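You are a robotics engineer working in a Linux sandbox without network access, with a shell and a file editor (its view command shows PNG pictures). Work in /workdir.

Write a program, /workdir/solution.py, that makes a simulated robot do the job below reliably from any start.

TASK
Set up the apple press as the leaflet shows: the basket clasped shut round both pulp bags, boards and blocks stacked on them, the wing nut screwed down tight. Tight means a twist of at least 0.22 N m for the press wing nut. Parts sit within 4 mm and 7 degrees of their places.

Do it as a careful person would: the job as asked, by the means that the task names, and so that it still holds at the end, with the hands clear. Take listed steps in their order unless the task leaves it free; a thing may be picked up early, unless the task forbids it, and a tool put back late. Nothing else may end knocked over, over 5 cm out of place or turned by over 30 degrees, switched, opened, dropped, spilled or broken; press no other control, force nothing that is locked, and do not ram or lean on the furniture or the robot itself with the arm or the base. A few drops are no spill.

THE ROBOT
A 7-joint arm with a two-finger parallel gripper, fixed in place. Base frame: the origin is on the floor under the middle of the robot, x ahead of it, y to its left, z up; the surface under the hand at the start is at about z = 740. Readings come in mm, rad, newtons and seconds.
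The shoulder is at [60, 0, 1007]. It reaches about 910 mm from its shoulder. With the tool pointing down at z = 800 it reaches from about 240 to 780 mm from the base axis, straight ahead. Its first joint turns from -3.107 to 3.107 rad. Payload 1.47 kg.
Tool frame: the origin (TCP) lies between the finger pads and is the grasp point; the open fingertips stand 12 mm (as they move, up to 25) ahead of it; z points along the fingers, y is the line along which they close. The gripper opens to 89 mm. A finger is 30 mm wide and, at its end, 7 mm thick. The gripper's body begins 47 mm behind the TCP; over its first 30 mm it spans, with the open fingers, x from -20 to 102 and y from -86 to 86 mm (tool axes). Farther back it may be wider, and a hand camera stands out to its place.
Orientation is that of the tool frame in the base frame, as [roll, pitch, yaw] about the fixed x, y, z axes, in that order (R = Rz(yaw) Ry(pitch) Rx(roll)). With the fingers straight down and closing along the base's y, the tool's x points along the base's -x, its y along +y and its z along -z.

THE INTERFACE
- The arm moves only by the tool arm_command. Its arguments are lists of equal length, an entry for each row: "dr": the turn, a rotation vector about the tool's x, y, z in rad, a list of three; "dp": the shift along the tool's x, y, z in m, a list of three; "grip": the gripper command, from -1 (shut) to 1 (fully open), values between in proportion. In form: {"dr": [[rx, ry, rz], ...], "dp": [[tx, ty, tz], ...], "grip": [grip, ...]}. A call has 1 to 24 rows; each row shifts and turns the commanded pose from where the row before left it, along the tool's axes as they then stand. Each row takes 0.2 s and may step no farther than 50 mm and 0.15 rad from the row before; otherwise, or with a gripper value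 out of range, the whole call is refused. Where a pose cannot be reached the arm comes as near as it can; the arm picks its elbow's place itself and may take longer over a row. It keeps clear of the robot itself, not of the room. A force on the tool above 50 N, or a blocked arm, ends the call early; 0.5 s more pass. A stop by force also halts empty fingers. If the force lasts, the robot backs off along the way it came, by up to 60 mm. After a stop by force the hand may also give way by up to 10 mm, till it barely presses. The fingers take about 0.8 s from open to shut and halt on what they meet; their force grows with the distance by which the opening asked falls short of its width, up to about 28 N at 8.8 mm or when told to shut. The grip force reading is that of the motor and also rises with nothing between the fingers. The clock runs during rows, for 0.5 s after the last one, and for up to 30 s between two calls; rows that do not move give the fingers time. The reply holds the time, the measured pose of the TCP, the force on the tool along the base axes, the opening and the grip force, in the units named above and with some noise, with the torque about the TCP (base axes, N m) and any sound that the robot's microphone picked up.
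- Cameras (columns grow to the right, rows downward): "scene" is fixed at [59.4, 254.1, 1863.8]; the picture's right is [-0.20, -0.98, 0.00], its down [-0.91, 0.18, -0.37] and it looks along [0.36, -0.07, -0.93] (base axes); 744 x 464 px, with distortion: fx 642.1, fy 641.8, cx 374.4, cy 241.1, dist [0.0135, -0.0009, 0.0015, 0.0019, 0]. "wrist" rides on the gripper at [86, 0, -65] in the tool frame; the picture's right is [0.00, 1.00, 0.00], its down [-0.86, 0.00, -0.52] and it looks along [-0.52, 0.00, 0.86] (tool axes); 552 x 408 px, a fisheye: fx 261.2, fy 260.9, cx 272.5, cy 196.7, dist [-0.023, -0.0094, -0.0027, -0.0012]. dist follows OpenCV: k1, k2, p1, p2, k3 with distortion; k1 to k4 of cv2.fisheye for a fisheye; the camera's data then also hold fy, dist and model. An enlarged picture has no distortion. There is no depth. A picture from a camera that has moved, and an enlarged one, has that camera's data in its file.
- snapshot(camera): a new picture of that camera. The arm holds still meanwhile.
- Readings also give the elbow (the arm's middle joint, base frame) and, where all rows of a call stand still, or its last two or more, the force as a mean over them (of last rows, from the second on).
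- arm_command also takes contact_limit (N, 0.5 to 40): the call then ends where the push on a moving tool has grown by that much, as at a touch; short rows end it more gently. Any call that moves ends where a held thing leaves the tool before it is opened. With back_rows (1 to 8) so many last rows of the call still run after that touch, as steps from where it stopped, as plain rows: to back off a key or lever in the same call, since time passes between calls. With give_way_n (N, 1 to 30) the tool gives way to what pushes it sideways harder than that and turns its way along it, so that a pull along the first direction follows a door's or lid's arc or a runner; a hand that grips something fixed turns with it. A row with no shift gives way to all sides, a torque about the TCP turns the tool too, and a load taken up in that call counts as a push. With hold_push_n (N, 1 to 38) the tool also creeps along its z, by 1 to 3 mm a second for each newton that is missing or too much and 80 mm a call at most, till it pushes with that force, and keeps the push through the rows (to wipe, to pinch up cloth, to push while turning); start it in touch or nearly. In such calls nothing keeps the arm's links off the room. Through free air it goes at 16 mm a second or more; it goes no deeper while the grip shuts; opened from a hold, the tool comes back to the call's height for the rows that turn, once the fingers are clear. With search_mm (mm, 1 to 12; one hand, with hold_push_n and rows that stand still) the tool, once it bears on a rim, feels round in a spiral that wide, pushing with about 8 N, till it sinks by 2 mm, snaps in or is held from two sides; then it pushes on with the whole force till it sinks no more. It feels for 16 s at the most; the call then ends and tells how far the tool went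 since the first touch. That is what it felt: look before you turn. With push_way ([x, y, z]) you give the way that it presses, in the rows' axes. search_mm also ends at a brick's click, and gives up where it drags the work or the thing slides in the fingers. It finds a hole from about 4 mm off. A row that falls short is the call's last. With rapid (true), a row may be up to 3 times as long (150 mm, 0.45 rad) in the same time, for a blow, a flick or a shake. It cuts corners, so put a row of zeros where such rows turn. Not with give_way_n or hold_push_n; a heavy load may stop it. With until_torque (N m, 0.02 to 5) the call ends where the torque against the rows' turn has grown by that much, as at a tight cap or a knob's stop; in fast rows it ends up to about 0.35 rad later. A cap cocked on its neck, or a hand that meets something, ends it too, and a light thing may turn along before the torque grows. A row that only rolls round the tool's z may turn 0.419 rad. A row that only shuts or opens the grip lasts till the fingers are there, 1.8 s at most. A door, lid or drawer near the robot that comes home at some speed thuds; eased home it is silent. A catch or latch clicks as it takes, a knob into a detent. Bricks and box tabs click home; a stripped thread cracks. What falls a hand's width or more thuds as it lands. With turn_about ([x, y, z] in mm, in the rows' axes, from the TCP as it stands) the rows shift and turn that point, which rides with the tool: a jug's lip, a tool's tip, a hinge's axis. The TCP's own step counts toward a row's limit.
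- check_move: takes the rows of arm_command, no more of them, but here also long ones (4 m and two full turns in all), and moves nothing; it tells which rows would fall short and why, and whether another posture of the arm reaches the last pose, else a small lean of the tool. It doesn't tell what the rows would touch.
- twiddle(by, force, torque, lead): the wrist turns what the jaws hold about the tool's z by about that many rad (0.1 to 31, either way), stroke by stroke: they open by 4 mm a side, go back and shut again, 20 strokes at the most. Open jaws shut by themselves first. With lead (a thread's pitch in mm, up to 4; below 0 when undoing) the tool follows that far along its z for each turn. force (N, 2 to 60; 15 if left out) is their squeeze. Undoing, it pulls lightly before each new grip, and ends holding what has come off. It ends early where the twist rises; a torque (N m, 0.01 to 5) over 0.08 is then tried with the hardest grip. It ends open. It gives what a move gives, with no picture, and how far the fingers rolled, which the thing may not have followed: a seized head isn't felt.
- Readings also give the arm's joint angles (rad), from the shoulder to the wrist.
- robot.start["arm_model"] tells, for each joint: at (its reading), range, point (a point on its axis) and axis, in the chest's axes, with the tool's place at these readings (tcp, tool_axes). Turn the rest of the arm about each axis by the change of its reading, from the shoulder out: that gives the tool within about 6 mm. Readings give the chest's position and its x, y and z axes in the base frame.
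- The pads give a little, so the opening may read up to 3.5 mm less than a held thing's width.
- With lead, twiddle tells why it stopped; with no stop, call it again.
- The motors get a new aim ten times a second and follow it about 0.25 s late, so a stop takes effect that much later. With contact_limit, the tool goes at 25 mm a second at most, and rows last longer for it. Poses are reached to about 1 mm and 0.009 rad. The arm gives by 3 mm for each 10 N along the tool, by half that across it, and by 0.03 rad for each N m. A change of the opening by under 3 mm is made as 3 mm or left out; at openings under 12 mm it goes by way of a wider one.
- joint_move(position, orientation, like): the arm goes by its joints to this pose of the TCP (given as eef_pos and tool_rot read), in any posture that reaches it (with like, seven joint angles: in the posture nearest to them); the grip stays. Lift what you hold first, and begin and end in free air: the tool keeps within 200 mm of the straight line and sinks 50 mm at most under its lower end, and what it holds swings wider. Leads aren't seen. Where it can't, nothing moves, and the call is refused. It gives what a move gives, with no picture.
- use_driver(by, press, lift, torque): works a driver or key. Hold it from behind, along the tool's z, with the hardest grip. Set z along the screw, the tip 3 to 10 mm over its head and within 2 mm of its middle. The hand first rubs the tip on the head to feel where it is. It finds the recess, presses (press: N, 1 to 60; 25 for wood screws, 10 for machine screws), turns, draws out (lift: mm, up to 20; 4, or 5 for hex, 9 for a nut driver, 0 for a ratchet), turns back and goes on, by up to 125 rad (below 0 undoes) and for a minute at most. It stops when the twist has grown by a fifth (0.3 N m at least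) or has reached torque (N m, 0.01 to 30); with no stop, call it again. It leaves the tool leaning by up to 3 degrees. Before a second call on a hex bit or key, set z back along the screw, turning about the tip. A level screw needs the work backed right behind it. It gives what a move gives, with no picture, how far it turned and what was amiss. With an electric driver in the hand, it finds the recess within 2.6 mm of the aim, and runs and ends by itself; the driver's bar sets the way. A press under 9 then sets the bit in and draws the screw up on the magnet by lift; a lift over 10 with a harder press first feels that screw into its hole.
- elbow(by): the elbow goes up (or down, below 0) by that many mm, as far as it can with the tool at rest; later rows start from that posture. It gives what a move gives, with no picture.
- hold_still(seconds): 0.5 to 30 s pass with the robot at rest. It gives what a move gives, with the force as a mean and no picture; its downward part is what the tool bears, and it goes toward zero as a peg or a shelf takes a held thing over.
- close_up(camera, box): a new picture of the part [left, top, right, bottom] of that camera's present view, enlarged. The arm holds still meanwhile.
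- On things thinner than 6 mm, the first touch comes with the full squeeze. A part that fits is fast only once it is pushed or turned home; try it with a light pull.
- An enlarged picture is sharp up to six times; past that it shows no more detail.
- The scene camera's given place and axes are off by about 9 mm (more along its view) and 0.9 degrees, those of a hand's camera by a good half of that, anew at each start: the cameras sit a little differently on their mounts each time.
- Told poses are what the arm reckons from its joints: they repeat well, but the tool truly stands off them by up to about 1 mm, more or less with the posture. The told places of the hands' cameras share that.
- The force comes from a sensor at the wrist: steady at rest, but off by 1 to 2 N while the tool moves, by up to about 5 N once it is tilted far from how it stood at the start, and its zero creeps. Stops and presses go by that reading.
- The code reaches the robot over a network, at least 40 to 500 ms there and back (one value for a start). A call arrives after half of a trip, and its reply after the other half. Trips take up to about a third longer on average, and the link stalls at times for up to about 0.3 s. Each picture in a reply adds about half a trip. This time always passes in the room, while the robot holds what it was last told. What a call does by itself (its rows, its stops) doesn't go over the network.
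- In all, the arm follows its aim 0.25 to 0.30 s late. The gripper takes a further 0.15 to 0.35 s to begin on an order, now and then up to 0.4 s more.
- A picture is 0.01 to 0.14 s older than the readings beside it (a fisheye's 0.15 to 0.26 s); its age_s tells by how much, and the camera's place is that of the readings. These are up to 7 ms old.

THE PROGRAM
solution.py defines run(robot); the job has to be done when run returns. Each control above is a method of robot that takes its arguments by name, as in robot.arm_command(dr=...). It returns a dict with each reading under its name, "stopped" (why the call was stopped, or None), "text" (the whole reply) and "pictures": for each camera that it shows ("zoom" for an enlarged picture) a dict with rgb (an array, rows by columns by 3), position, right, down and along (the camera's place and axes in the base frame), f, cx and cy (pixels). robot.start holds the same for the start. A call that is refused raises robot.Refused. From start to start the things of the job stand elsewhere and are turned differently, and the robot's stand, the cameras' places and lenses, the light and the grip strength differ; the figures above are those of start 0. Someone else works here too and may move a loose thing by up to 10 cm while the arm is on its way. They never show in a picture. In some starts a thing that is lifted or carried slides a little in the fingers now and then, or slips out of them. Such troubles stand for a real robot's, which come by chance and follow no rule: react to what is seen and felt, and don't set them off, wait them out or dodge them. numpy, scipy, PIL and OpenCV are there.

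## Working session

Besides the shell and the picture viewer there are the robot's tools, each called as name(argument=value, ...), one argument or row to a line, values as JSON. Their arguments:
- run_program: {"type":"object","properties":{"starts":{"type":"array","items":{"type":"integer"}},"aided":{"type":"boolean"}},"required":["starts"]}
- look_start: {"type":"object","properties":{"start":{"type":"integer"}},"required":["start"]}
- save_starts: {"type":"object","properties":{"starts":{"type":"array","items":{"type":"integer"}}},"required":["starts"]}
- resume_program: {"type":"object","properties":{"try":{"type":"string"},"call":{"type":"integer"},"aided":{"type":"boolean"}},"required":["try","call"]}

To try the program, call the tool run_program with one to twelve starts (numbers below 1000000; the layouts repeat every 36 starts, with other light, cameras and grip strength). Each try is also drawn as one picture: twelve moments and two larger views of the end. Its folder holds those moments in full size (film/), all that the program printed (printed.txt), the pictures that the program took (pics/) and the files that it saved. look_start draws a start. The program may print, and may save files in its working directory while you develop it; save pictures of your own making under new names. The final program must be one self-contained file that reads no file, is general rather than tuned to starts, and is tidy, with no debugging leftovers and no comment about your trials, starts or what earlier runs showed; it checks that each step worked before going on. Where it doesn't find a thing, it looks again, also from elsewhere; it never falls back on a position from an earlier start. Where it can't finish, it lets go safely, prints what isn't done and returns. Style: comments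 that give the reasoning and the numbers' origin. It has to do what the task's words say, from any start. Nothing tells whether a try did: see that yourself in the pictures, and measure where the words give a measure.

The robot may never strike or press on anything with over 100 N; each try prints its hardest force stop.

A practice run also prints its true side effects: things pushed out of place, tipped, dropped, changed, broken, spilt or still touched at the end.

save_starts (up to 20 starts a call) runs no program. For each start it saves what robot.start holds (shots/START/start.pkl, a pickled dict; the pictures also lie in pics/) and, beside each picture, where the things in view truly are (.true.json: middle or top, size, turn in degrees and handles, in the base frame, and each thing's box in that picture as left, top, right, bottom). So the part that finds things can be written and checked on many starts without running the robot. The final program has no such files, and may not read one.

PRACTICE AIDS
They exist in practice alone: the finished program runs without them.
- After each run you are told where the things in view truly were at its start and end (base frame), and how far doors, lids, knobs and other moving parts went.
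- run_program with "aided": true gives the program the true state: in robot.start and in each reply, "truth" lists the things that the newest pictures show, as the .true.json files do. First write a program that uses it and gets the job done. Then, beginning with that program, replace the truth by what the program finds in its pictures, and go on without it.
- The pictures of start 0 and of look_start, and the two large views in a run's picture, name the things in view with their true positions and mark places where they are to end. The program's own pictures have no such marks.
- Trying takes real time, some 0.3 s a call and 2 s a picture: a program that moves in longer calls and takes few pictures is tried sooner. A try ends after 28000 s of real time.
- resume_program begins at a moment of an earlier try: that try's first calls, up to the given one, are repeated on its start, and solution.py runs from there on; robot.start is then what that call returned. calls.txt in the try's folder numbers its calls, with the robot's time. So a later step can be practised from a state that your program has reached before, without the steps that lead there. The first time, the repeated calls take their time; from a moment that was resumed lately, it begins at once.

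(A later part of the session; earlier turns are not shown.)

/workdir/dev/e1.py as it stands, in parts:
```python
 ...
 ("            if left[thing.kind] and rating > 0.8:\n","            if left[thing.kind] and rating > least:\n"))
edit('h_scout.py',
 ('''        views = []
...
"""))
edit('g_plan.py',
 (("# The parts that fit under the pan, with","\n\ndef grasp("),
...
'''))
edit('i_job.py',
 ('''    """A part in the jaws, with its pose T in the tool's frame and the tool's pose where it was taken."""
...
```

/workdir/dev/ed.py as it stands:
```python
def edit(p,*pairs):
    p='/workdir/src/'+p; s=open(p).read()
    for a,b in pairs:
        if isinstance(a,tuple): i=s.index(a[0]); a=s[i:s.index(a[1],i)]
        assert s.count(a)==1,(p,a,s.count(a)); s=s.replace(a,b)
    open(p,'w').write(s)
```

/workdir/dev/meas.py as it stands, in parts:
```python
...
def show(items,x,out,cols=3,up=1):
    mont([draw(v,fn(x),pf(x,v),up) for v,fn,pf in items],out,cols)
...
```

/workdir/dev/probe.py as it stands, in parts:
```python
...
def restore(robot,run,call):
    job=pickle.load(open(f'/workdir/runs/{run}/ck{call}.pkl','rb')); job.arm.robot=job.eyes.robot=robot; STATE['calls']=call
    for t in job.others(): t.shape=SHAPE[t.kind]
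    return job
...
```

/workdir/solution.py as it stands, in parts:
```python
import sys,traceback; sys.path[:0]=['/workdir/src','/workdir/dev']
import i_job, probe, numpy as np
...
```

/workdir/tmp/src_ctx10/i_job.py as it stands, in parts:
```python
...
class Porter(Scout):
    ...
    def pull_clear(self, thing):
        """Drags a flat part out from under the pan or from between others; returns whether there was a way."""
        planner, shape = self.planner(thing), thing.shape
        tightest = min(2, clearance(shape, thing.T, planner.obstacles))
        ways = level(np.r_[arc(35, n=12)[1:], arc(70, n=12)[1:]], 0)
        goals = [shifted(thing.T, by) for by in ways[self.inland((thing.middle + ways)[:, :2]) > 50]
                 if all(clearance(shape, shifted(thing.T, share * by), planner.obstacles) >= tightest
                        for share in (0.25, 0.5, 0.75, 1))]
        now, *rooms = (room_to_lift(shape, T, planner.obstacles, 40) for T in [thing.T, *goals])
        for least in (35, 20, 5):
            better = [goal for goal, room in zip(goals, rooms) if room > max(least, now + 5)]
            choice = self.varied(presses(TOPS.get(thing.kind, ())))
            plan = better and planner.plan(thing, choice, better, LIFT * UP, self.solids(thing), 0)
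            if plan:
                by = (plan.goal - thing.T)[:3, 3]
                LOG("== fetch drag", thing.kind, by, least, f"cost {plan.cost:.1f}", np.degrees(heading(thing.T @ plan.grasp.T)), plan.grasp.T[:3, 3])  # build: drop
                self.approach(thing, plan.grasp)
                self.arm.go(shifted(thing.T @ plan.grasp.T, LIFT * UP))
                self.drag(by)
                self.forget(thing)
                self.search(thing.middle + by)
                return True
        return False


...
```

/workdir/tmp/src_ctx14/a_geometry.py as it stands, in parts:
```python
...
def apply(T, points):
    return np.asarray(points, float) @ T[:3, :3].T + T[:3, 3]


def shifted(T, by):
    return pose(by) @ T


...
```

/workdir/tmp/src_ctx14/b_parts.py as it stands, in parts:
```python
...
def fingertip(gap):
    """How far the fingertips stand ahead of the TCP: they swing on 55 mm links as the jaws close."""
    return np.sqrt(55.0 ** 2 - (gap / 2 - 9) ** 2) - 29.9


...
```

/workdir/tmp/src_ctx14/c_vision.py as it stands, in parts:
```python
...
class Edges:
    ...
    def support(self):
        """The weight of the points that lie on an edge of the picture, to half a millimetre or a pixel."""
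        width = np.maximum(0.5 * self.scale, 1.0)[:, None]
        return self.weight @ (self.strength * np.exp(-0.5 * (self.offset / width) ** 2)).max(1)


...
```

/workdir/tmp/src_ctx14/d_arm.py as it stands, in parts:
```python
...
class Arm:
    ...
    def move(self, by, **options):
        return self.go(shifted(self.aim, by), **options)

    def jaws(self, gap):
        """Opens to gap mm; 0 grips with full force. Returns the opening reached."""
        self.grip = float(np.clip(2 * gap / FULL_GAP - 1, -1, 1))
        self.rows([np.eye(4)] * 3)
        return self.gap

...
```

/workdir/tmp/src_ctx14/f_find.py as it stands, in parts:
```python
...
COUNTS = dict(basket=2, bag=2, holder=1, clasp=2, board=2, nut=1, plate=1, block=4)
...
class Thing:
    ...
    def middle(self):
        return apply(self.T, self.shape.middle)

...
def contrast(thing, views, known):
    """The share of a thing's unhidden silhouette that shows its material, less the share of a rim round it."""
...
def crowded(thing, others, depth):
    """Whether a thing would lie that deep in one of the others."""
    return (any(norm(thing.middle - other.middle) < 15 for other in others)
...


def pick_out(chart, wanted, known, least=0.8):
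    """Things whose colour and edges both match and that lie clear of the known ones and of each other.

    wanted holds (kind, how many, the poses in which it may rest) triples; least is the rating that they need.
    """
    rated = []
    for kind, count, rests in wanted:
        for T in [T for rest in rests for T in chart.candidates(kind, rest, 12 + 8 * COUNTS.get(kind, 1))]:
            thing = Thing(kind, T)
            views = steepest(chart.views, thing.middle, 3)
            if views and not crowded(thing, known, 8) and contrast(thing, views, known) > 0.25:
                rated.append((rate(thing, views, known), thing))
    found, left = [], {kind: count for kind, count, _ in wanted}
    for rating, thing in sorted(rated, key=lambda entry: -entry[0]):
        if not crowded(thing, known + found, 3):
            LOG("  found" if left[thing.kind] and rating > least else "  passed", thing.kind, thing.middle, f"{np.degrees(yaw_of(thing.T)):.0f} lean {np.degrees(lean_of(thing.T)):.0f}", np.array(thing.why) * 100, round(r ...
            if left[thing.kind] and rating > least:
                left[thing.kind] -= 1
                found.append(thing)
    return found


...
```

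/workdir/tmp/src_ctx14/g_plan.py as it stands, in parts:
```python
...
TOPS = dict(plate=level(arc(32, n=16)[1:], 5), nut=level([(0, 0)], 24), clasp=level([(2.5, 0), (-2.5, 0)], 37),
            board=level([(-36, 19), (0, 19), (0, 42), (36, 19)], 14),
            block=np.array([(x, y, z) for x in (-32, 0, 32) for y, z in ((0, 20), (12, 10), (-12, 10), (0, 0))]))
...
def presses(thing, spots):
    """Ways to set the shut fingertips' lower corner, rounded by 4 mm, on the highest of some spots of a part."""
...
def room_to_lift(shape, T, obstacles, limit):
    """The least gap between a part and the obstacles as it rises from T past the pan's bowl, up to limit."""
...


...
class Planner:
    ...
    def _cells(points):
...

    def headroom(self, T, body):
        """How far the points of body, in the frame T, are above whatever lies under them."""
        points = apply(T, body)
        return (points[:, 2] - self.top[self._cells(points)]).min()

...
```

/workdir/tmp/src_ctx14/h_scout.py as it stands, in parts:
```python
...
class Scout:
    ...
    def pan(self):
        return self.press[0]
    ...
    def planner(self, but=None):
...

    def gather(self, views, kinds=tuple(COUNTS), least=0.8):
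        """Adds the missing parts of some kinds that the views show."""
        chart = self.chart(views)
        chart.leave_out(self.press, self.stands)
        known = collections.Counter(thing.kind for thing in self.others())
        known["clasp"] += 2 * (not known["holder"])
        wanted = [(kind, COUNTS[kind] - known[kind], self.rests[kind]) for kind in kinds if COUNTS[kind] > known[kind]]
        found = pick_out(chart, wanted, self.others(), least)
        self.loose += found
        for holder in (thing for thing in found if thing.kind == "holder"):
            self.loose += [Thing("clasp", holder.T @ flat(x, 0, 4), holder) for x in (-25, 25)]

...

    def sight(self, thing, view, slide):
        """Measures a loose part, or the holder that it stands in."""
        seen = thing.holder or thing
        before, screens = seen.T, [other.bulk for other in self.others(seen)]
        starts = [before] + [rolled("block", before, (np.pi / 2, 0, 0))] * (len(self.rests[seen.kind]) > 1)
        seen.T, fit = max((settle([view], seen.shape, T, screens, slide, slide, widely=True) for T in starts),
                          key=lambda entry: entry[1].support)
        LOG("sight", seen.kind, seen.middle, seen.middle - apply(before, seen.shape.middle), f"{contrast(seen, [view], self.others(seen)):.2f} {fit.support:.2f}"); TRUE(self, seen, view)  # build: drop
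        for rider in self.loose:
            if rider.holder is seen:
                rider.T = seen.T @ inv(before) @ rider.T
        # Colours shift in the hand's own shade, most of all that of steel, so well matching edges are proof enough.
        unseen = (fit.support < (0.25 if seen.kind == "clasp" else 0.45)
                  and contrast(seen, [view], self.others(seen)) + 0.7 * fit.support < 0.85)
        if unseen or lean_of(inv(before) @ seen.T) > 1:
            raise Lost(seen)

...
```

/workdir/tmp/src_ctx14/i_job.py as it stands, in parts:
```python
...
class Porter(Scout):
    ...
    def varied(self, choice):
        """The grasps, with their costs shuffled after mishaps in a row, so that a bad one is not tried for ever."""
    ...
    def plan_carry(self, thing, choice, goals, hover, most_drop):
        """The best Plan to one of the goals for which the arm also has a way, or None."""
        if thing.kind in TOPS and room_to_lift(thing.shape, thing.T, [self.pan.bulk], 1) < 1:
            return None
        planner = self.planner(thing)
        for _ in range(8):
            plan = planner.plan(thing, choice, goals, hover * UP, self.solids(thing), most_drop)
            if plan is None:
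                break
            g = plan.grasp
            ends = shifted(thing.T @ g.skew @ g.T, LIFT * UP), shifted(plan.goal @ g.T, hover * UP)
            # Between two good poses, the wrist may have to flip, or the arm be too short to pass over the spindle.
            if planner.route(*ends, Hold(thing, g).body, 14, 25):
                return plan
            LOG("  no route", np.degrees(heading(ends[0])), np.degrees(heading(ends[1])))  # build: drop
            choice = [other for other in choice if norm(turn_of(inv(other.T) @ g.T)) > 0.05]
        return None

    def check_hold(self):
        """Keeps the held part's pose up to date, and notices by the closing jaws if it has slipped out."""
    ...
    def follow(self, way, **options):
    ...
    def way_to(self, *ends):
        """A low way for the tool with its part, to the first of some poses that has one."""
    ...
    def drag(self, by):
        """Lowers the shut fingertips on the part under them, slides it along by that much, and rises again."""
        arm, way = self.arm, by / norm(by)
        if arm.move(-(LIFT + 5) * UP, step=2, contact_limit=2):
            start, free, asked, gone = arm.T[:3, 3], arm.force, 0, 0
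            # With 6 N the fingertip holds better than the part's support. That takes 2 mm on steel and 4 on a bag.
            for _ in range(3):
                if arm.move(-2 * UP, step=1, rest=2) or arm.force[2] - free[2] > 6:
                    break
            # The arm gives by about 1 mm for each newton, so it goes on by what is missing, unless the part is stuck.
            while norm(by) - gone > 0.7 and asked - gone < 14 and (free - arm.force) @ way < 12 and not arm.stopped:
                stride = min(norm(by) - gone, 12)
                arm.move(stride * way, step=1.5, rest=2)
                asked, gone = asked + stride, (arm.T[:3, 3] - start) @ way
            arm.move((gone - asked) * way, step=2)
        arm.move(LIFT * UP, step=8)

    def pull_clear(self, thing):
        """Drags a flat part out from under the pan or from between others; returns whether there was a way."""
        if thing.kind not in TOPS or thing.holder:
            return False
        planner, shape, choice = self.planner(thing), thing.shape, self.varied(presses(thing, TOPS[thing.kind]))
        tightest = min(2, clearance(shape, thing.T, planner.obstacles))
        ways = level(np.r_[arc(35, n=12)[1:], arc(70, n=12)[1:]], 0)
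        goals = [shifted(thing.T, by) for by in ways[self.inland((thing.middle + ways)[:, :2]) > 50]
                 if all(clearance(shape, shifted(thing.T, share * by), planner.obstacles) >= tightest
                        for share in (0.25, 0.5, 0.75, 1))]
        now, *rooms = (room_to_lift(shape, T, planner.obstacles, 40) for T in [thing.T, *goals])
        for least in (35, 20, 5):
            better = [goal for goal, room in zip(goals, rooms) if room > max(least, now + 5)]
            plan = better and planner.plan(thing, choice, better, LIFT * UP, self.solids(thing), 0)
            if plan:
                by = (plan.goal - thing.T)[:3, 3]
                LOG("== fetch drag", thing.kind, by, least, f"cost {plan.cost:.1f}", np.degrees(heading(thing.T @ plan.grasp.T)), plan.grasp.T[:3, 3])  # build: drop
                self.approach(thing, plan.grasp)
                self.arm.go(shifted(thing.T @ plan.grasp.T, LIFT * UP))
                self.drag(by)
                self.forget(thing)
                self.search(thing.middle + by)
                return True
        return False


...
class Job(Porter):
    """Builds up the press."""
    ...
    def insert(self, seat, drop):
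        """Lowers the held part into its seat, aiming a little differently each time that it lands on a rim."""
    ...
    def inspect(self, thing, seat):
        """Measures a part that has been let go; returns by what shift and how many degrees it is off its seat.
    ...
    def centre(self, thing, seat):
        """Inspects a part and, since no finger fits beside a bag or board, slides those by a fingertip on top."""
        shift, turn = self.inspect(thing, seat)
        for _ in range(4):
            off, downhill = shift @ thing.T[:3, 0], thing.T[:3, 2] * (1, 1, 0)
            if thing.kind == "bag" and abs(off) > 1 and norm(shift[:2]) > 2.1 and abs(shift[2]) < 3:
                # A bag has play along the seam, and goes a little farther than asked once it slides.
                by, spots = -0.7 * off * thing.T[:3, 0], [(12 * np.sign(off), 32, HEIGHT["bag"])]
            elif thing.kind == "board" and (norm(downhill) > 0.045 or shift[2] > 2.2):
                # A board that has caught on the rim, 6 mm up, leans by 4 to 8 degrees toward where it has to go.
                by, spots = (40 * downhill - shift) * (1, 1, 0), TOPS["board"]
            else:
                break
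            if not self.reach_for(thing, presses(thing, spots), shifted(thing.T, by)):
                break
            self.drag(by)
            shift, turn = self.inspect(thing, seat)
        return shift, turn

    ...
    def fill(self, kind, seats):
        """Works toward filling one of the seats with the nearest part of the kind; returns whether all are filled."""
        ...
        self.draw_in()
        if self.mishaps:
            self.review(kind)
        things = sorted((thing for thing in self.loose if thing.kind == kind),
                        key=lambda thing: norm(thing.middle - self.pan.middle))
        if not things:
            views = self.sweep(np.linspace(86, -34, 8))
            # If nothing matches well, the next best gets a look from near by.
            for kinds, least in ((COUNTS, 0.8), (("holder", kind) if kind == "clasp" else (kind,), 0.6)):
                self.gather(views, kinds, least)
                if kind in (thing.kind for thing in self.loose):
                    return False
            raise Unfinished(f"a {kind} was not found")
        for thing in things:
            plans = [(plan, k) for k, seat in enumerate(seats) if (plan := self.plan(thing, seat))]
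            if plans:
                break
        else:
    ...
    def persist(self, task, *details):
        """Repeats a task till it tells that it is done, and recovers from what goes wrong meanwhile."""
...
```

resume_program(
  try="049_start112",
  call=218,
  aided=true,
)

```text
start 112: the program ran to its end; ended at 1143 s after 290 calls; force stops 0; side effects: none; picture: runs/059_start112/film.png
truly, at the start (base frame, mm): press pan middle [537.0, 7.0, 847.0], turned -94.0 degrees; basket half middle [448.0, 201.0, 787.0], turned -85.0 degrees; steel clasp middle [538.0, -308.0, 769.0], turned -85.0 degrees; apple pulp bag middle [507.0, 426.0, 784.0], turned 81.0 degrees; half-moon board middle [287.0, 148.0, 747.0], turned 91.0 degrees; basket half middle [555.0, 258.0, 787.0], turned -73.0 degrees; steel clasp middle [543.0, -358.0, 769.0], turned -85.0 degrees; apple pulp bag middle [396.0, 439.0, 784.0], turned -123.0 degrees; half-moon board middle [367.0, 300.0, 747.0], turned -85.0 degrees; press block middle [508.0, -184.0, 750.0], turned 132.0 degrees; press block middle [351.0, -104.0, 750.0], turned -9.0 degrees; press block middle [401.0, -199.0, 750.0], turned 23.0 degrees; press block middle [619.0, -161.0, 750.0], turned -82.0 degrees; thrust plate middle [337.0, -3.0, 748.0], turned 84.0 degrees; press wing nut middle [443.0, -390.0, 752.0], turned 128.0 degrees
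truly, at the end (base frame, mm): press pan middle [537.0, 7.0, 847.0], turned -94.0 degrees; basket half middle [515.0, 8.0, 829.0], turned 86.0 degrees; apple pulp bag middle [518.0, 8.0, 826.0], turned 87.0 degrees; half-moon board middle [287.0, 148.0, 747.0], turned 91.0 degrees; basket half middle [579.0, 4.0, 829.0], turned -93.0 degrees; steel clasp middle [543.0, -66.0, 863.0], turned 85.0 degrees; half-moon board middle [367.0, 300.0, 747.0], turned -85.0 degrees; press block middle [508.0, -184.0, 750.0], turned 132.0 degrees; press block middle [351.0, -104.0, 750.0], turned -9.0 degrees; press block middle [401.0, -199.0, 750.0], turned 23.0 degrees; press block middle [619.0, -161.0, 750.0], turned -82.0 degrees; thrust plate middle [337.0, -3.0, 748.0], turned 84.0 degrees; press wing nut middle [443.0, -390.0, 752.0], turned 128.0 degrees; leaflet middle [771.0, -260.0, 873.0], turned 90.0 degrees; leaflet middle [778.0, 318.0, 873.0], turned -89.0 degrees; clasp holder middle [541.0, -332.0, 752.0], turned -85.0 degrees
3 12 0 [30. 32.] [ 2.8 -0.8] > [-0.2 -1. ] 0.2/2.0/5 0.2/3.3/5 2.2/2.3/5 2.7/3.3/4
3 12 0 [-30.  32.] [-0.2 -1. ] > [ 2.9 -1.8] 0.2/2.3/7 0.3/3.7/6 3.2/1.4/6
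3 12 0 [30. 32.] [ 2.9 -1.8] > [-0.1 -2. ] 0.0/2.4/5 0.2/3.7/5 1.9/3.5/4 2.0/3.5/4 3.6/3.5/4
3 12 0 [90. 40.] [-0.1 -2. ] > [ 1.9 -1.8] -0.0/0.9/6 0.1/2.6/6 0.2/3.7/6 1.1/4.6/6 1.5/4.7/5 3.5/4.3/5
4 12 0 [30. 32.] [ 1.9 -1.8] > [-1.1 -2. ] -0.0/1.7/8 0.1/3.7/7 0.3/4.8/7 1.3/4.2/6 2.3/4.6/6 3.0/5.3/6
4 12 0 [90. 40.] [-1.1 -2. ] > [ 3.9 -1.7] 0.0/0.5/8 0.1/2.3/8 0.1/3.4/8 0.4/5.0/8 0.5/4.8/8 1.9/5.1/7 6.6/1.0/5
4 12 0 [-90.  32.] [ 3.9 -1.7] > [ 1.9 -1.8] -0.0/1.7/8 0.1/3.0/9 0.1/3.5/8 0.3/4.7/8 0.5/5.8/9 1.4/5.4/8 2.5/5.7/8
4 12 0 [30. 32.] [ 1.9 -1.8] > [-0.1 -2. ] 0.1/0.4/7 0.1/2.4/7 0.2/3.7/7 1.3/4.3/7 2.0/4.7/6 2.5/4.8/6
4 26 0 [30. 24.] [-0.1 -2. ] > [ 0.9 -1.9] -0.1/0.7/7 0.0/2.6/7 0.1/3.8/7 0.8/4.4/7 1.1/5.1/6 1.8/4.9/7 3.6/4.2/6
4 26 0 [-60.  24.] [ 0.9 -1.9] > [ 0.9 -1.9] -0.0/-0.3/9 0.1/1.7/9 0.1/2.7/9 0.1/3.6/8 0.2/4.8/8 2.2/4.4/5 3.1/4.8/5
4 26 0 [-60.  24.] [ 0.9 -1.9] > [-3.1 -2.2] -0.0/0.6/8 -0.0/1.8/8 0.1/3.6/7 0.2/4.9/7 0.2/4.9/7 5.1/1.2/5
4 26 0 [60. 24.] [-3.1 -2.2] > [-2.1 -2.1] -0.1/0.6/7 -0.1/2.5/7 0.0/3.6/7 0.0/4.8/6 1.1/5.3/7 2.3/5.1/6
3 0 0 [-60.  40.] [-2.1 -2.1] > [-0.1 -2. ] 0.2/2.4/7 0.3/3.8/7 0.5/5.4/8 2.2/4.9/7 2.2/4.7/7 4.5/4.1/7
3 0 0 [60. 40.] [-0.1 -2. ] > [ 0.9 -1.9] 0.0/0.9/8 0.1/2.7/9 0.1/3.4/9 0.1/3.7/9 1.0/4.7/9 2.5/4.9/8
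3 0 0 [60. 40.] [ 0.9 -1.9] > [-1.1 -2. ] 0.1/1.1/9 0.2/2.7/8 0.2/3.0/8 0.7/3.9/7 2.2/3.9/7 2.6/4.4/7
3 0 0 [60. 40.] [-1.1 -2. ] > [-0.1 -2. ] 0.0/0.4/8 0.1/2.2/9 0.1/3.5/9 1.2/4.5/9 1.3/5.1/9 2.1/5.0/8 3.0/5.3/8
4 12 2 [90. 40.] [-0.1 -2. ] > [ 1.9 -1.8] 0.0/0.1/9 0.1/1.8/9 0.2/3.1/8 0.3/4.2/8 0.5/4.9/9 2.1/4.3/9 2.9/4.9/8
4 12 2 [30. 32.] [ 1.9 -1.8] > [-1.1 -2. ] -0.1/2.1/9 -0.0/3.5/9 0.7/3.5/8 1.5/3.9/8 2.4/3.9/7
4 12 2 [90. 40.] [-1.1 -2. ] > [ 0.9 -1.9] -0.1/1.2/9 0.0/2.5/8 0.1/3.7/8 0.3/4.7/7 2.0/3.9/8 2.8/4.6/7
4 12 2 [-90.  40.] [ 0.9 -1.9] > [-0.1 -2. ] 0.1/1.7/9 0.1/3.1/9 0.2/4.6/9 0.4/5.0/9 1.6/4.7/8 2.5/5.8/9
```

```bash
cd /workdir; sed -n 1,62p src/f_find.py; grep -n "def hides" -A22 src/a_geometry.py; grep -n "def clearance" -A16 src/a_geometry.py
```

```text
from e_eyes import *  # build: drop


# ---------------------------------------------------------------- finding things

MATERIAL = dict(pan=IRON, nut=IRON, plate=BLACK, clasp=STEEL,
                basket=WOOD, bag=WOOD, holder=WOOD, board=WOOD, block=WOOD)
COUNTS = dict(basket=2, bag=2, holder=1, clasp=2, board=2, nut=1, plate=1, block=4)
CELL = 2.5


class Thing:
    """Something on the table. A clasp knows the holder that it stands in, and a part of the press its seat."""

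    def __init__(self, kind, T, holder=None):
        self.kind, self.shape, self.T, self.holder, self.seat = kind, SHAPE[kind], T, holder, None

    @property
    def middle(self):
        return apply(self.T, self.shape.middle)

    @property
    def bulk(self):
        return BULK[self.kind], self.T

    def hides(self, eye, other):
        """The share of another thing that lies behind this one, seen from eye."""
        back = inv(self.T)
        return BULK[self.kind].hides(apply(back, eye), apply(back @ other.T, other.shape.probes[::5])).mean()


def slices(shape, rest):
    """(height, mask) for cuts through a resting shape, near its top and foot if it is tall, round its middle."""
    corners, middle = apply(rest, shape.corners), apply(rest, shape.middle)
    half = int(norm((corners - middle)[:, :2], axis=1).max() / CELL) + 5
    grid = np.mgrid[-half:half + 1, -half:half + 1].reshape(2, -1).T * CELL + middle[:2]
    heights = np.arange(corners[:, 2].min() + 1, corners[:, 2].max(), 2.0)
    masks = np.zeros((len(heights), len(grid)), np.float32)
    for mask, height in zip(masks, heights):
        points = apply(inv(rest), level(grid, height))
        for faces in shape.faces:
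            mask[(points @ faces[:, :3].T + faces[:, 3]).max(1) < 0] = 1
    broad = np.flatnonzero(masks.sum(1) > 0.6 * masks.sum(1).max())
    ends = (broad[0], broad[-1]) if broad[-1] - broad[0] > 12 else (broad[-1],)
    return [(heights[k], masks[k].reshape(2 * half + 1, -1)) for k in ends]


class Chart:
    """What several views agree to lie over each cell of a patch of the table, at any height."""

    def __init__(self, views, table, low, high):
        self.views, self.table, self.low, self.high = views, table, np.array(low, float), high
        self.size = tuple(((np.array(high) - low) / CELL).astype(int))
        self.grid = np.indices(self.size).reshape(2, -1).T * CELL + self.low
        self.layers, self.region = {}, np.ones(self.size, bool)
        self.clear = [np.ones(view.rgb.shape[:2], bool) for view in views]

    def table_top(self):
        """The cells of the largest bare area, with the gaps that things on it leave filled in."""
        bare = cv2.morphologyEx((self.layer(0, BARE) > 0.6).astype(np.uint8), cv2.MORPH_OPEN, np.ones((7, 7)))
        _, labels, stats, _ = cv2.connectedComponentsWithStats(bare)
        top = np.pad(labels == 1 + stats[1:, cv2.CC_STAT_AREA].argmax(), 50)
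156:    def hides(self, eye, points, owner=None):
157-        """Which of the points lie behind one of the solids, seen from eye (all in the shape's frame)."""
158-        ray = points - eye
159-        short_of = 1 - 0.4 / norm(ray, axis=1)
160-        hidden = np.zeros(len(points), bool)
161-        for k, faces in enumerate(self.faces):
162-            rate = ray @ faces[:, :3].T
163-            meet = -(faces[:, :3] @ eye + faces[:, 3] + 0.05) / np.where(np.abs(rate) < 1e-9, 1e-9, rate)
164-            enter, leave = np.where(rate < 0, meet, 0).max(1), np.where(rate >= 0, meet, 1).min(1)
165-            hit = enter < np.minimum(leave, short_of)
166-            hidden |= hit if owner is None else hit & (owner != k)
167-        return hidden
168-
169-    def visible(self, eye):
170-        """The edge points seen from eye, and which of them lie on an outline."""
171-        towards = eye - self.points
172-        front1, front2 = (towards * self.side1).sum(1) > 0, (towards * self.side2).sum(1) > 0
173-        outline = front1 != front2
174-        seen = np.flatnonzero(self.drawn & (outline | (self.crease & front1) | (self.owner < 0)))
175-        seen = seen[~self.hides(eye, self.points[seen], self.owner[seen])]
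176-        return seen, outline[seen]
177-
178-    def distance(self, points, limit):
193:def clearance(shape, T, others, limit=15.0):
194-    """The gap between a shape at T and the nearest of others, a list of (shape, pose), up to limit."""
195-    for other, U in others:
196-        relative = inv(U) @ T
197-        if norm(apply(relative, shape.middle) - other.middle) < shape.radius + other.radius + limit:
198-            limit = other.distance(apply(relative, shape.probes), limit)
199-            limit = shape.distance(apply(inv(relative), other.probes), limit)
200-    return limit
201-
202-
203-np.set_printoptions(suppress=True, linewidth=220, precision=1)  # build: drop
204-KNOWN = {'stopped','time','eef_pos','tool_rot','ft_force','ft_torque','finger_gap','grip_force','joint angles','elbow','chest position','chest axes','text','pictures','truth','mean force',"joints allow a turn about the tool's z of", 'arm_model'}  # build: drop
205-def LOG(*a): print(*a, file=open("log.txt", "a"))  # build: drop
206-STATE = dict(n=-1, truth=None)  # build: drop
207-def KEEP(p, gap): import pickle; pickle.dump({**p, 'gap': gap, 'truth': STATE['truth']}, open("pics.pks", "ab")); STATE['n'] += 1; return STATE['n']  # build: drop
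208-def TRUE(job, thing, view): import probe; probe.compare(job, thing, view)  # build: drop
209-def HOOK(name, *a): import probe; getattr(probe, "on_" + name, lambda *a: 0)(*a)  # build: drop
```

```bash
cd /workdir; cat > /tmp/e9.py <<'E'
import sys; sys.path.insert(0,'/workdir/dev')
from ed import edit
edit('f_find.py',
('def pick_out(chart, wanted, known, least=0.8):','def pick_out(chart, wanted, known, least=0.8, beds=()):'),
('''least is the rating that they need.
    """
    rated = []
''','''least is the rating that they need.
    They may also lie on top of beds, which are some of the known things.
    """
    rated, apart = [], [other for other in known if other not in beds]
'''),
("if views and not crowded(thing, known, 8) and","if views and not crowded(thing, apart, 8) and"),
("if not crowded(thing, known + found, 3):","if not crowded(thing, apart + found, 3):"))
edit('h_scout.py',
('''    def gather(self, views, kinds=tuple(COUNTS), least=0.8):
        """Adds the missing parts of some kinds that the views show."""''','''    def gather(self, views, kinds=tuple(COUNTS), doubtful=False):
        """Adds the missing parts of some kinds that the views show; if doubtful, also faint or piled ones."""'''),
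("found = pick_out(chart, wanted, self.others(), least)","found = pick_out(chart, wanted, self.others(), *((0.6, self.loose) if doubtful else ()))"),
('''    def sight(self, thing, view, slide):''','''    def piled(self, thing):
        """Whether a flat part seems to be inside another, so that one of them must have fallen onto the other."""
        others = [other for other in self.loose if other is not thing]
        return thing.kind in TOPS and not thing.holder and crowded(thing, others, 3)

    def sight(self, thing, view, slide):'''),
('''so well matching edges are proof enough.
        unseen = (fit.support < (0.25 if seen.kind == "clasp" else 0.45)
                  and contrast(seen, [view], self.others(seen)) + 0.7 * fit.support < 0.85)''',
'''so well matching edges are proof enough.
        # A piled part lies askew, and matches less well.
        unseen = (fit.support < (0.25 if seen.kind == "clasp" else 0.45) and
                  contrast(seen, [view], self.others(seen)) + 0.7 * fit.support < (0.5 if self.piled(seen) else 0.85))'''))
edit('g_plan.py',
('''    def headroom(self, T, body):''','''    def covered(self, place):
        """Whether anything is on the table within 10 mm of a place, seen from above."""
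        return self.top[self._cells(place)] > self.table + 1

    def headroom(self, T, body):'''))
edit('i_job.py',
("        if thing.kind in TOPS and room_to_lift(thing.shape, thing.T, [self.pan.bulk], 1) < 1:","        if self.piled(thing) or thing.kind in TOPS and room_to_lift(thing.shape, thing.T, [self.pan.bulk], 1) < 1:"),
('''            # With 6 N the fingertip holds better than the part's support. That takes 2 mm on steel and 4 on a bag.
            for _ in range(3):
                if arm.move(-2 * UP, step=1, rest=2) or arm.force[2] - free[2] > 6:
                    break
''','''            # 3 mm deeper it presses with about 6 N, and holds better than the part's support.
            arm.move(-3 * UP, step=1, rest=2)
'''),
('''unless the part is stuck.
''','''unless the part is stuck.
            # The last strides are short, or else it would be tensed like a spring and jump by 5 mm.
'''),
("stride = min(norm(by) - gone, 12)","stride = np.clip((norm(by) - gone) / 3, 1, 12)"),
('''        """Drags a flat part out from under the pan or from between others; returns whether there was a way."""''',
'''        """Drags a flat part from under the pan, or off or from between others; returns whether there was a way."""'''),
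('''        planner, shape, choice = self.planner(thing), thing.shape, self.varied(presses(thing, TOPS[thing.kind]))
''','''        planner, shape = self.planner(thing), thing.shape
        # Pressed where it rests on another part, it might take that one along.
        choice = [g._replace(cost=g.cost + 3 * planner.covered(apply(thing.T @ g.T, fingertip(0) * UP)))
                  for g in self.varied(presses(thing, TOPS[thing.kind]))]
'''),
('''                # A bag has play along the seam, and goes a little farther than asked once it slides.
                by, spots = -0.7 * off * thing.T[:3, 0], [(12 * np.sign(off), 32, HEIGHT["bag"])]''',
'''                # A bag has play along the seam. Pressed behind its middle, it slides rather than tips.
                by, spots = -off * thing.T[:3, 0], [(12 * np.sign(off), 32, HEIGHT["bag"])]'''),
('''        shift, turn = self.inspect(thing, seat)
        for _ in range(4):''','''        shift, turn = self.inspect(thing, seat)
        for _ in range(5):'''),
('''            for kinds, least in ((COUNTS, 0.8), (("holder", kind) if kind == "clasp" else (kind,), 0.6)):
                self.gather(views, kinds, least)''','''            for kinds, doubtful in ((COUNTS, False), (("holder", kind) if kind == "clasp" else (kind,), True)):
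                self.gather(views, kinds, doubtful)'''))
E
python /tmp/e9.py; grep -n "checkpoint\|^==" runs/049_start112/log.txt | tail -18
cat > dev/piletest.py <<'E'
import sys,traceback; sys.path[:0]=['/workdir/src','/workdir/dev']
import i_job, probe, numpy as np
from i_job import *
def run(robot):
    try:
        r=open('/workdir/dev/resume.txt').read().split()
        job=probe.restore(probe.Spy(robot),r[0],int(r[1])); todo=[x.split(':') for x in r[2:]]
        carry=Job.carry
        def dropping(s,goals):
            t=s.hold.thing
            if todo and todo[0][0]==t.kind and not getattr(s,'dropped',0):
                _,bed,dx,dy=todo.pop(0); s.dropped=1
                b=min((o for o in s.loose if o.kind==bed and o is not t),key=lambda o:abs(norm(o.middle[:2]-(60,0))-450))
                at=np.r_[b.middle[:2]+(float(dx),float(dy)),s.table+(24 if bed in('holder','nut') else HEIGHT[bed])+14+t.shape.middle[2]]
                T=shifted(s.arm.aim,at-t.middle); s.follow(s.way_to(T),step=25); s.arm.jaws(s.arm.gap+12); s.arm.move(25*UP); s.arm.jaws(0)
                print('dropped',t.kind,'on',bed,at,flush=True); s.check_hold()
            carry(s,goals)
        Job.carry=dropping
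        for kind,seats in job.steps:
            while seats and (todo or getattr(job,'dropped',0)):
                n=len(seats); job.persist(lambda: job.fill(kind,seats) or len(seats)<n); job.dropped=0; print('seated',kind,job.faults,flush=True)
    except Exception as e: print(traceback.format_exc())
E
cp dev/piletest.py solution.py; echo "049_start112 313 board:plate:25:35 block:block:18:14 block:nut:20:12" > dev/resume.txt
```

```text
290:checkpoint 218
294:== bag cost 2.5 drop 24 [56.8  8. ] [86.4  8. ] [28.3 29.4 97.4]
364:checkpoint 273
365:== board cost 0.9 drop 3 [91.9  8. ] [-93.3   8. ] [-28.3  30.   29.3]
421:checkpoint 313
422:== board cost 0.9 drop 4 [94.7  8. ] [-93.   8.] [28.3 30.  29.3]
466:checkpoint 344
467:== block cost 1.1 drop 0 [-82.3   0. ] [-3.6  0. ] [-26.   0.  33.]
501:checkpoint 367
502:== block cost 1.3 drop 2 [-48.1  -0. ] [-3.5 -0. ] [-26.  -0.  33.]
560:checkpoint 407
561:== block cost 1.1 drop 0 [-9.2  0. ] [86.5  0. ] [-26.   0.  33.]
595:checkpoint 430
596:== block cost 1.2 drop 2 [23.4 -0. ] [86.5  0. ] [-26.   0.  33.]
630:checkpoint 453
631:== plate cost 0.0 drop 0 [ 1. -0.] [86.5  0. ] [ 0.   0.  31.4]
666:checkpoint 477
667:== nut cost 0.0 drop 0 [-52.7   0. ] [127.  -0.] [-0.  -0.  31.7]
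```

resume_program(
  try="049_start112",
  call=313,
  aided=true,
)

```text
start 112: the program ran to its end; ended at 1519 s after 257 calls; force stops 1, the hardest at 50 N; side effects: none; picture: runs/060_start112/film.png
truly, at the start (base frame, mm): press pan middle [537.0, 7.0, 847.0], turned -94.0 degrees; basket half middle [448.0, 201.0, 787.0], turned -85.0 degrees; steel clasp middle [538.0, -308.0, 769.0], turned -85.0 degrees; apple pulp bag middle [507.0, 426.0, 784.0], turned 81.0 degrees; half-moon board middle [287.0, 148.0, 747.0], turned 91.0 degrees; basket half middle [555.0, 258.0, 787.0], turned -73.0 degrees; steel clasp middle [543.0, -358.0, 769.0], turned -85.0 degrees; apple pulp bag middle [396.0, 439.0, 784.0], turned -123.0 degrees; half-moon board middle [367.0, 300.0, 747.0], turned -85.0 degrees; press block middle [508.0, -184.0, 750.0], turned 132.0 degrees; press block middle [351.0, -104.0, 750.0], turned -9.0 degrees; press block middle [401.0, -199.0, 750.0], turned 23.0 degrees; press block middle [619.0, -161.0, 750.0], turned -82.0 degrees; thrust plate middle [337.0, -3.0, 748.0], turned 84.0 degrees; press wing nut middle [443.0, -390.0, 752.0], turned 128.0 degrees
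truly, at the end (base frame, mm): press pan middle [537.0, 7.0, 847.0], turned -94.0 degrees; basket half middle [514.0, 9.0, 829.0], turned 87.0 degrees; steel clasp middle [550.0, 79.0, 863.0], turned 86.0 degrees; apple pulp bag middle [517.0, 11.0, 826.0], turned 88.0 degrees; half-moon board middle [577.0, 4.0, 877.0], turned -94.0 degrees; basket half middle [578.0, 5.0, 829.0], turned -93.0 degrees; steel clasp middle [543.0, -65.0, 863.0], turned 86.0 degrees; half-moon board middle [515.0, 9.0, 877.0], turned 87.0 degrees; press block middle [547.0, 29.0, 894.0], turned 177.0 degrees; press block middle [473.0, -348.0, 752.0], turned -15.0 degrees; press block middle [546.0, -14.0, 894.0], turned -4.0 degrees; press block middle [548.0, -146.0, 752.0], turned -60.0 degrees; thrust plate middle [337.0, -3.0, 748.0], turned 84.0 degrees; press wing nut middle [443.0, -390.0, 752.0], turned 128.0 degrees; clasp holder middle [541.0, -332.0, 752.0], turned -84.0 degrees
dropped board on plate [364.4  32.9 776.3]
The board slipped out of the fingers.
Trying again, since the board was not where it was thought to be.
seated board []
dropped block on block [ 528.9 -170.   783.3]
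The block slipped out of the fingers.
Trying again, since the block was not where it was thought to be.
seated block []
dropped block on nut [ 466.2 -378.5  787.3]
The block slipped out of the fingers.
Trying again, since the block was not where it was thought to be.
seated block []
```

```bash
cd /workdir; grep -v "^    [0-9]*\.[0-9] \[" runs/060_start112/log.txt | grep -v "press \[" | cut -c1-150; grep -n "stopped" runs/060_start112/log.txt | grep -v "changed by as much" | cut -c1-220
```

```text
checkpoint 313
== board cost 0.9 drop 4 [94.7  8. ] [-93.   8.] [28.3 30.  29.3]
sight board [365.9 301.5 746.3] [-1.7 -1.   0. ] 0.95 0.77
    #0 err board [-1.   1.5 -0.2] y-0.4 lean 0.0/0
sight board [367.  299.8 746.3] [ 1.1 -1.7  0. ] 0.98 0.80
    #1 err board [ 0.1 -0.2 -0.2] y-0.3 lean 0.0/0
  resting [-1.2  0.2 -0.4] [-0.1 -0.1  0.5] 0.74
    #2 err board [-0.4  0.2 -0.1] y0.3 lean 0.1/0
SLIP board [366.2  33.5 801. ]
LOST board Lost('the board was not where it was thought to be')
  passed board [ 218.6 -584.1  746.3] 167 lean 0 [49.3 22.6] 0.65
checkpoint 338
  seated [ 0.1 -0.7 -1.9  1.2 -0.1  1.2] 0.46 n545
    #7 err clasp [ 0.9 -0.5 -0.9] y1.7 lean 1.2/0 pan [0.4 1.  1.4] y0.5 lean 0.0/0
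  seated [ 1.   1.8 -1.5 -1.3  0.2 -0.7] 0.46 n539
    #9 err clasp [ 0.1  2.4 -1.7] y-0.3 lean 1.3/0 pan [0.6 1.  0.2] y0.4 lean 0.0/0
  found board [365.   33.4 746.3] -77 lean 0 [96.5 70.5] 1.46
checkpoint 362
  seated [-1.  -0.8 -0.3  1.2 -0.6  0.1] 0.42 n181
    #18 err clasp [ 0.2 -0.8  0.1] y0.6 lean 1.3/0 pan [0.8 0.8 0.9] y0.5 lean 0.0/0
  seated [ 0.7  0.4 -0.1  0.5 -0.3 -0.6] 0.62 n456
    #20 err clasp [-0.   0.5  0.3] y-0.2 lean 0.6/0 pan [0.7 0.7 0.8] y0.4 lean 0.0/0
== fetch drag board [30.3 17.5  0. ] 5 cost 0.4 [90. 24.] [-37.7  19.4  41.1]
sight board [362.7  35.9 746.3] [-2.3  2.5  0. ] 0.97 0.66
    #21 err board [-1.3  3.  -7.2] y-0.3 lean 0.0/17
sight board [364.   34.9 746.3] [ 1.3 -1.1  0. ] 0.84 0.41
    #22 err board [ 0.1  1.9 -7.2] y1.4 lean 0.0/17
checkpoint 387
  seated [-0.  -1.2 -1.9  0.6  0.2  0.6] 0.45 n570
    #27 err clasp [ 1.1 -0.8 -1.3] y1.1 lean 0.6/0 pan [0.6 1.2 1. ] y0.4 lean 0.0/0
  seated [ 0.9  0.1 -0.1  0.7 -0.1 -0.6] 0.64 n508
    #29 err clasp [-0.   0.6 -0.1] y-0.1 lean 0.7/0 pan [0.6 1.  0.4] y0.4 lean 0.0/0
  found board [379.7  41.3 746.3] -67 lean 0 [97.2 74.7] 1.5
checkpoint 411
  seated [-1.  -0.6 -0.4 -1.8 -0.4 -0. ] 0.48 n186
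    #38 err clasp [ 0.1 -0.3  0.1] y0.4 lean 1.9/0 pan [0.7 1.1 0.9] y0.5 lean 0.0/0
  seated [ 0.8  1.  -0.   1.8 -0.4 -0.5] 0.61 n498
    #40 err clasp [-0.1  1.3  0.4] y-0.1 lean 1.8/0 pan [0.6 0.8 0.9] y0.4 lean 0.0/0
== fetch drag board [35.  60.6  0. ] 20 cost 0.4 [-60.  24.] [-34.2  19.2  41.1]
sight board [379.4  40.6 746.3] [-0.3 -0.8  0. ] 0.98 0.82
    #41 err board [ 1.5 -0.4 -3.2] y-1.3 lean 0.0/7
sight board [378.6  40.8 746.3] [-0.8  0.3  0. ] 0.97 0.78
    #42 err board [ 0.7 -0.2 -3.2] y-0.6 lean 0.0/7
  found board [417.2 107.2 746.3] -60 lean 0 [95.3 67.1] 1.42
checkpoint 446
  seated [-0.  -1.3 -1.8  0.4  0.   0.4] 0.47 n595
    #47 err clasp [ 0.8 -0.8 -1.3] y0.9 lean 0.4/0 pan [0.5 1.2 1. ] y0.5 lean 0.0/0
  seated [ 1.   0.2 -0.1  1.  -0.1 -0.7] 0.63 n535
    #49 err clasp [-0.   0.8 -0.6] y-0.3 lean 1.0/0 pan [ 0.5  1.1 -0. ] y0.4 lean 0.0/0
== board cost 0.9 drop 3 [-59.8   8. ] [86.9  8. ] [-28.3  30.   29.3]
sight board [418.  105.7 746.3] [ 0.8 -1.4  0. ] 0.98 0.74
    #50 err board [ 2.  -0.2 -0.2] y0.3 lean 0.0/0
sight board [416.  107.1 746.3] [-2.   1.3  0. ] 0.99 0.84
    #51 err board [ 0.   1.1 -0.2] y0.2 lean 0.0/0
  resting [-0.5  0.3 -0.9] [-0.   0.  -0.8] 0.82
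    #52 err board [-0.4  0.9 -0.2] y0.5 lean 0.1/0
  held [ 0.2  0.1  0.1  0.1 -0.2  0. ] 0.68 n339
    #54 err board [ 0.1 -0.  -0.2] y-0.4 lean 0.3/0 pan [ 0.2  0.8 -0.3] y0.6 lean 0.0/0
  held [ 0.5 -0.3 -0.1 -0.1 -0.3  0.6] 0.68 n342
    #55 err board [ 0.4  1.1 -0.1] y-1.0 lean 0.6/0 pan [ 0.3  1.1 -0.1] y0.5 lean 0.0/0
  lowered [0.4 0.  0.5] drop 0 True
  seated [ 0.4 -0.2 -0.1 -1.1  0.8  0.3] 0.60 n725
    #57 err board [0.3 0.6 0.3] y0.3 lean 1.4/0 pan [0.3 1.6 0.4] y0.5 lean 0.0/0
checkpoint 477
== block cost 1.1 drop 0 [-82.3   0. ] [-3.5  0. ] [-26.   0.  33.]
sight block [ 621.1 -162.1  749.3] [-1.1 -1.5  0. ] 0.91 0.66
    #58 err block [ 2.1 -1.1 -0.7] y-0.8 lean 0.0/0
sight block [ 619.6 -159.6  749.3] [-1.5  2.5  0. ] 0.97 0.66
    #59 err block [ 0.6  1.4 -0.7] y-0.3 lean 0.0/0
  resting [ 1.4 -0.   0.7] [ 0.  -0.1 -0.2] 0.58
    #60 err block [ 0.   1.5 -0.7] y-0.1 lean 0.1/0
SLIP block [ 529.2 -171.3  807.6]
LOST block Lost('the block was not where it was thought to be')
  found block [ 549.3 -144.9  751.8] 120 lean 90 [88.7 46.6] 1.21
checkpoint 501
== block cost 1.1 drop 0 [-48.8   0. ] [-3.5  0. ] [26. -0. 33.]
sight block [ 509.4 -184.1  749.3] [-0.5  0.1  0. ] 0.95 0.71
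    #64 err block [ 1.4  0.9 -0.7] y0.6 lean 0.0/0
sight block [ 507.9 -183.5  749.3] [-1.5  0.6  0. ] 0.97 0.73
    #65 err block [-0.1  1.5 -0.7] y0.6 lean 0.0/0
  resting [ 0.1 -0.2  0.1] [0.  0.  0.3] 0.65
    #66 err block [ 0.   1.3 -0.7] y0.0 lean 0.2/0
  held [ 0.3  0.1 -0.6 -0.1  0.2  0.1] 0.73 n215
    #68 err block [-1.2  0.7  0.4] y0.3 lean 0.4/0 pan [-0.3  1.  -0.1] y0.7 lean 0.0/0
  held [-0.1 -0.1  0.4 -0.   0.2  0. ] 0.81 n253
    #69 err block [-0.2  0.5 -0.4] y-0.2 lean 0.6/0 pan [-0.1  1.5  0. ] y0.6 lean 0.0/0
  lowered [-1.2  0.3 -0.1] drop 0.0 True
  seated [-1.4  0.9  0.   0.3 -1.2  0.3] 0.70 n684
    #71 err block [-0.4  0.4  0.2] y-0.2 lean 1.2/0 pan [0.8 1.1 0.7] y0.5 lean 0.0/0
checkpoint 524
== block cost 1.2 drop 2 [-9.4  0. ] [-3.5 -0. ] [-26.   0.  33.]
sight block [ 351.8 -103.6  749.3] [0.1 0.8 0. ] 0.94 0.68
    #72 err block [ 0.8  0.4 -0.7] y-0.6 lean 0.0/0
sight block [ 350.3 -104.   749.3] [-1.5 -0.4  0. ] 0.91 0.79
    #73 err block [-0.7 -0.  -0.7] y-0.3 lean 0.0/0
  resting [1.5 0.2 0.2] [-0.1 -0.3  0.3] 0.74
    #74 err block [-1.1  0.9 -0.7] y-0.1 lean 0.1/0
SLIP block [ 466.5 -378.7  811.1]
LOST block Lost('the block was not where it was thought to be')
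  found block [ 475.2 -347.2  751.8] -15 lean 90 [79.4 39. ] 1.07
  passed block [ 527.  -363.4  751.8] 165 lean 90 [53.9 19.2] 0.67
checkpoint 547
== block cost 1.2 drop 2 [23.8  0. ] [-3.5 -0. ] [-26.   0.  33.]
sight block [ 402.5 -197.5  749.3] [-0.5  2.1  0. ] 0.93 0.62
    #78 err block [ 1.5  1.5 -0.7] y-0.0 lean 0.0/0
sight block [ 401.2 -199.2  749.3] [-1.3 -1.8  0. ] 0.95 0.75
    #79 err block [ 0.2 -0.2 -0.7] y0.3 lean 0.0/0
  resting [-1.   0.2 -0.5] [ 0.1 -0.   0.3] 0.77
    #80 err block [-1.  -0.3 -0.6] y0.5 lean 0.2/0
  held [ 0.2 -0.1 -0.4 -0.   0.   0.1] 0.76 n230
    #82 err block [-0.4  0.7 -0. ] y0.4 lean 0.1/0 pan [ 0.1  1.4 -0. ] y0.5 lean 0.0/0
  held [ 0.1  0.1  0.3  0.   0.4 -0.1] 0.81 n265
    #83 err block [-0.3  0.7 -0.2] y0.4 lean 0.4/0 pan [-0.   1.2  0.1] y0.5 lean 0.0/0
  lowered [1.4 0.1 0.7] drop 1.5 False
  seated [ 0.5  0.3  0.4  0.1 -0.6 -0.1] 0.72 n695
    #85 err block [-0.2  0.6  0.3] y0.4 lean 0.6/0 pan [0.7 0.9 0.4] y0.5 lean 0.0/0
75:    1008.8 [351.5  73.9 783.6] F [ 0.7 -0.5  1.3] T [ 4. 11.  5.] gap 0.0 q3,7 [-1.2 -1.9] stopped in row 8: the force on the tool passed its limit at 50 N (the readings a {'stops so far': '1, the hardest at 50 N'}
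```

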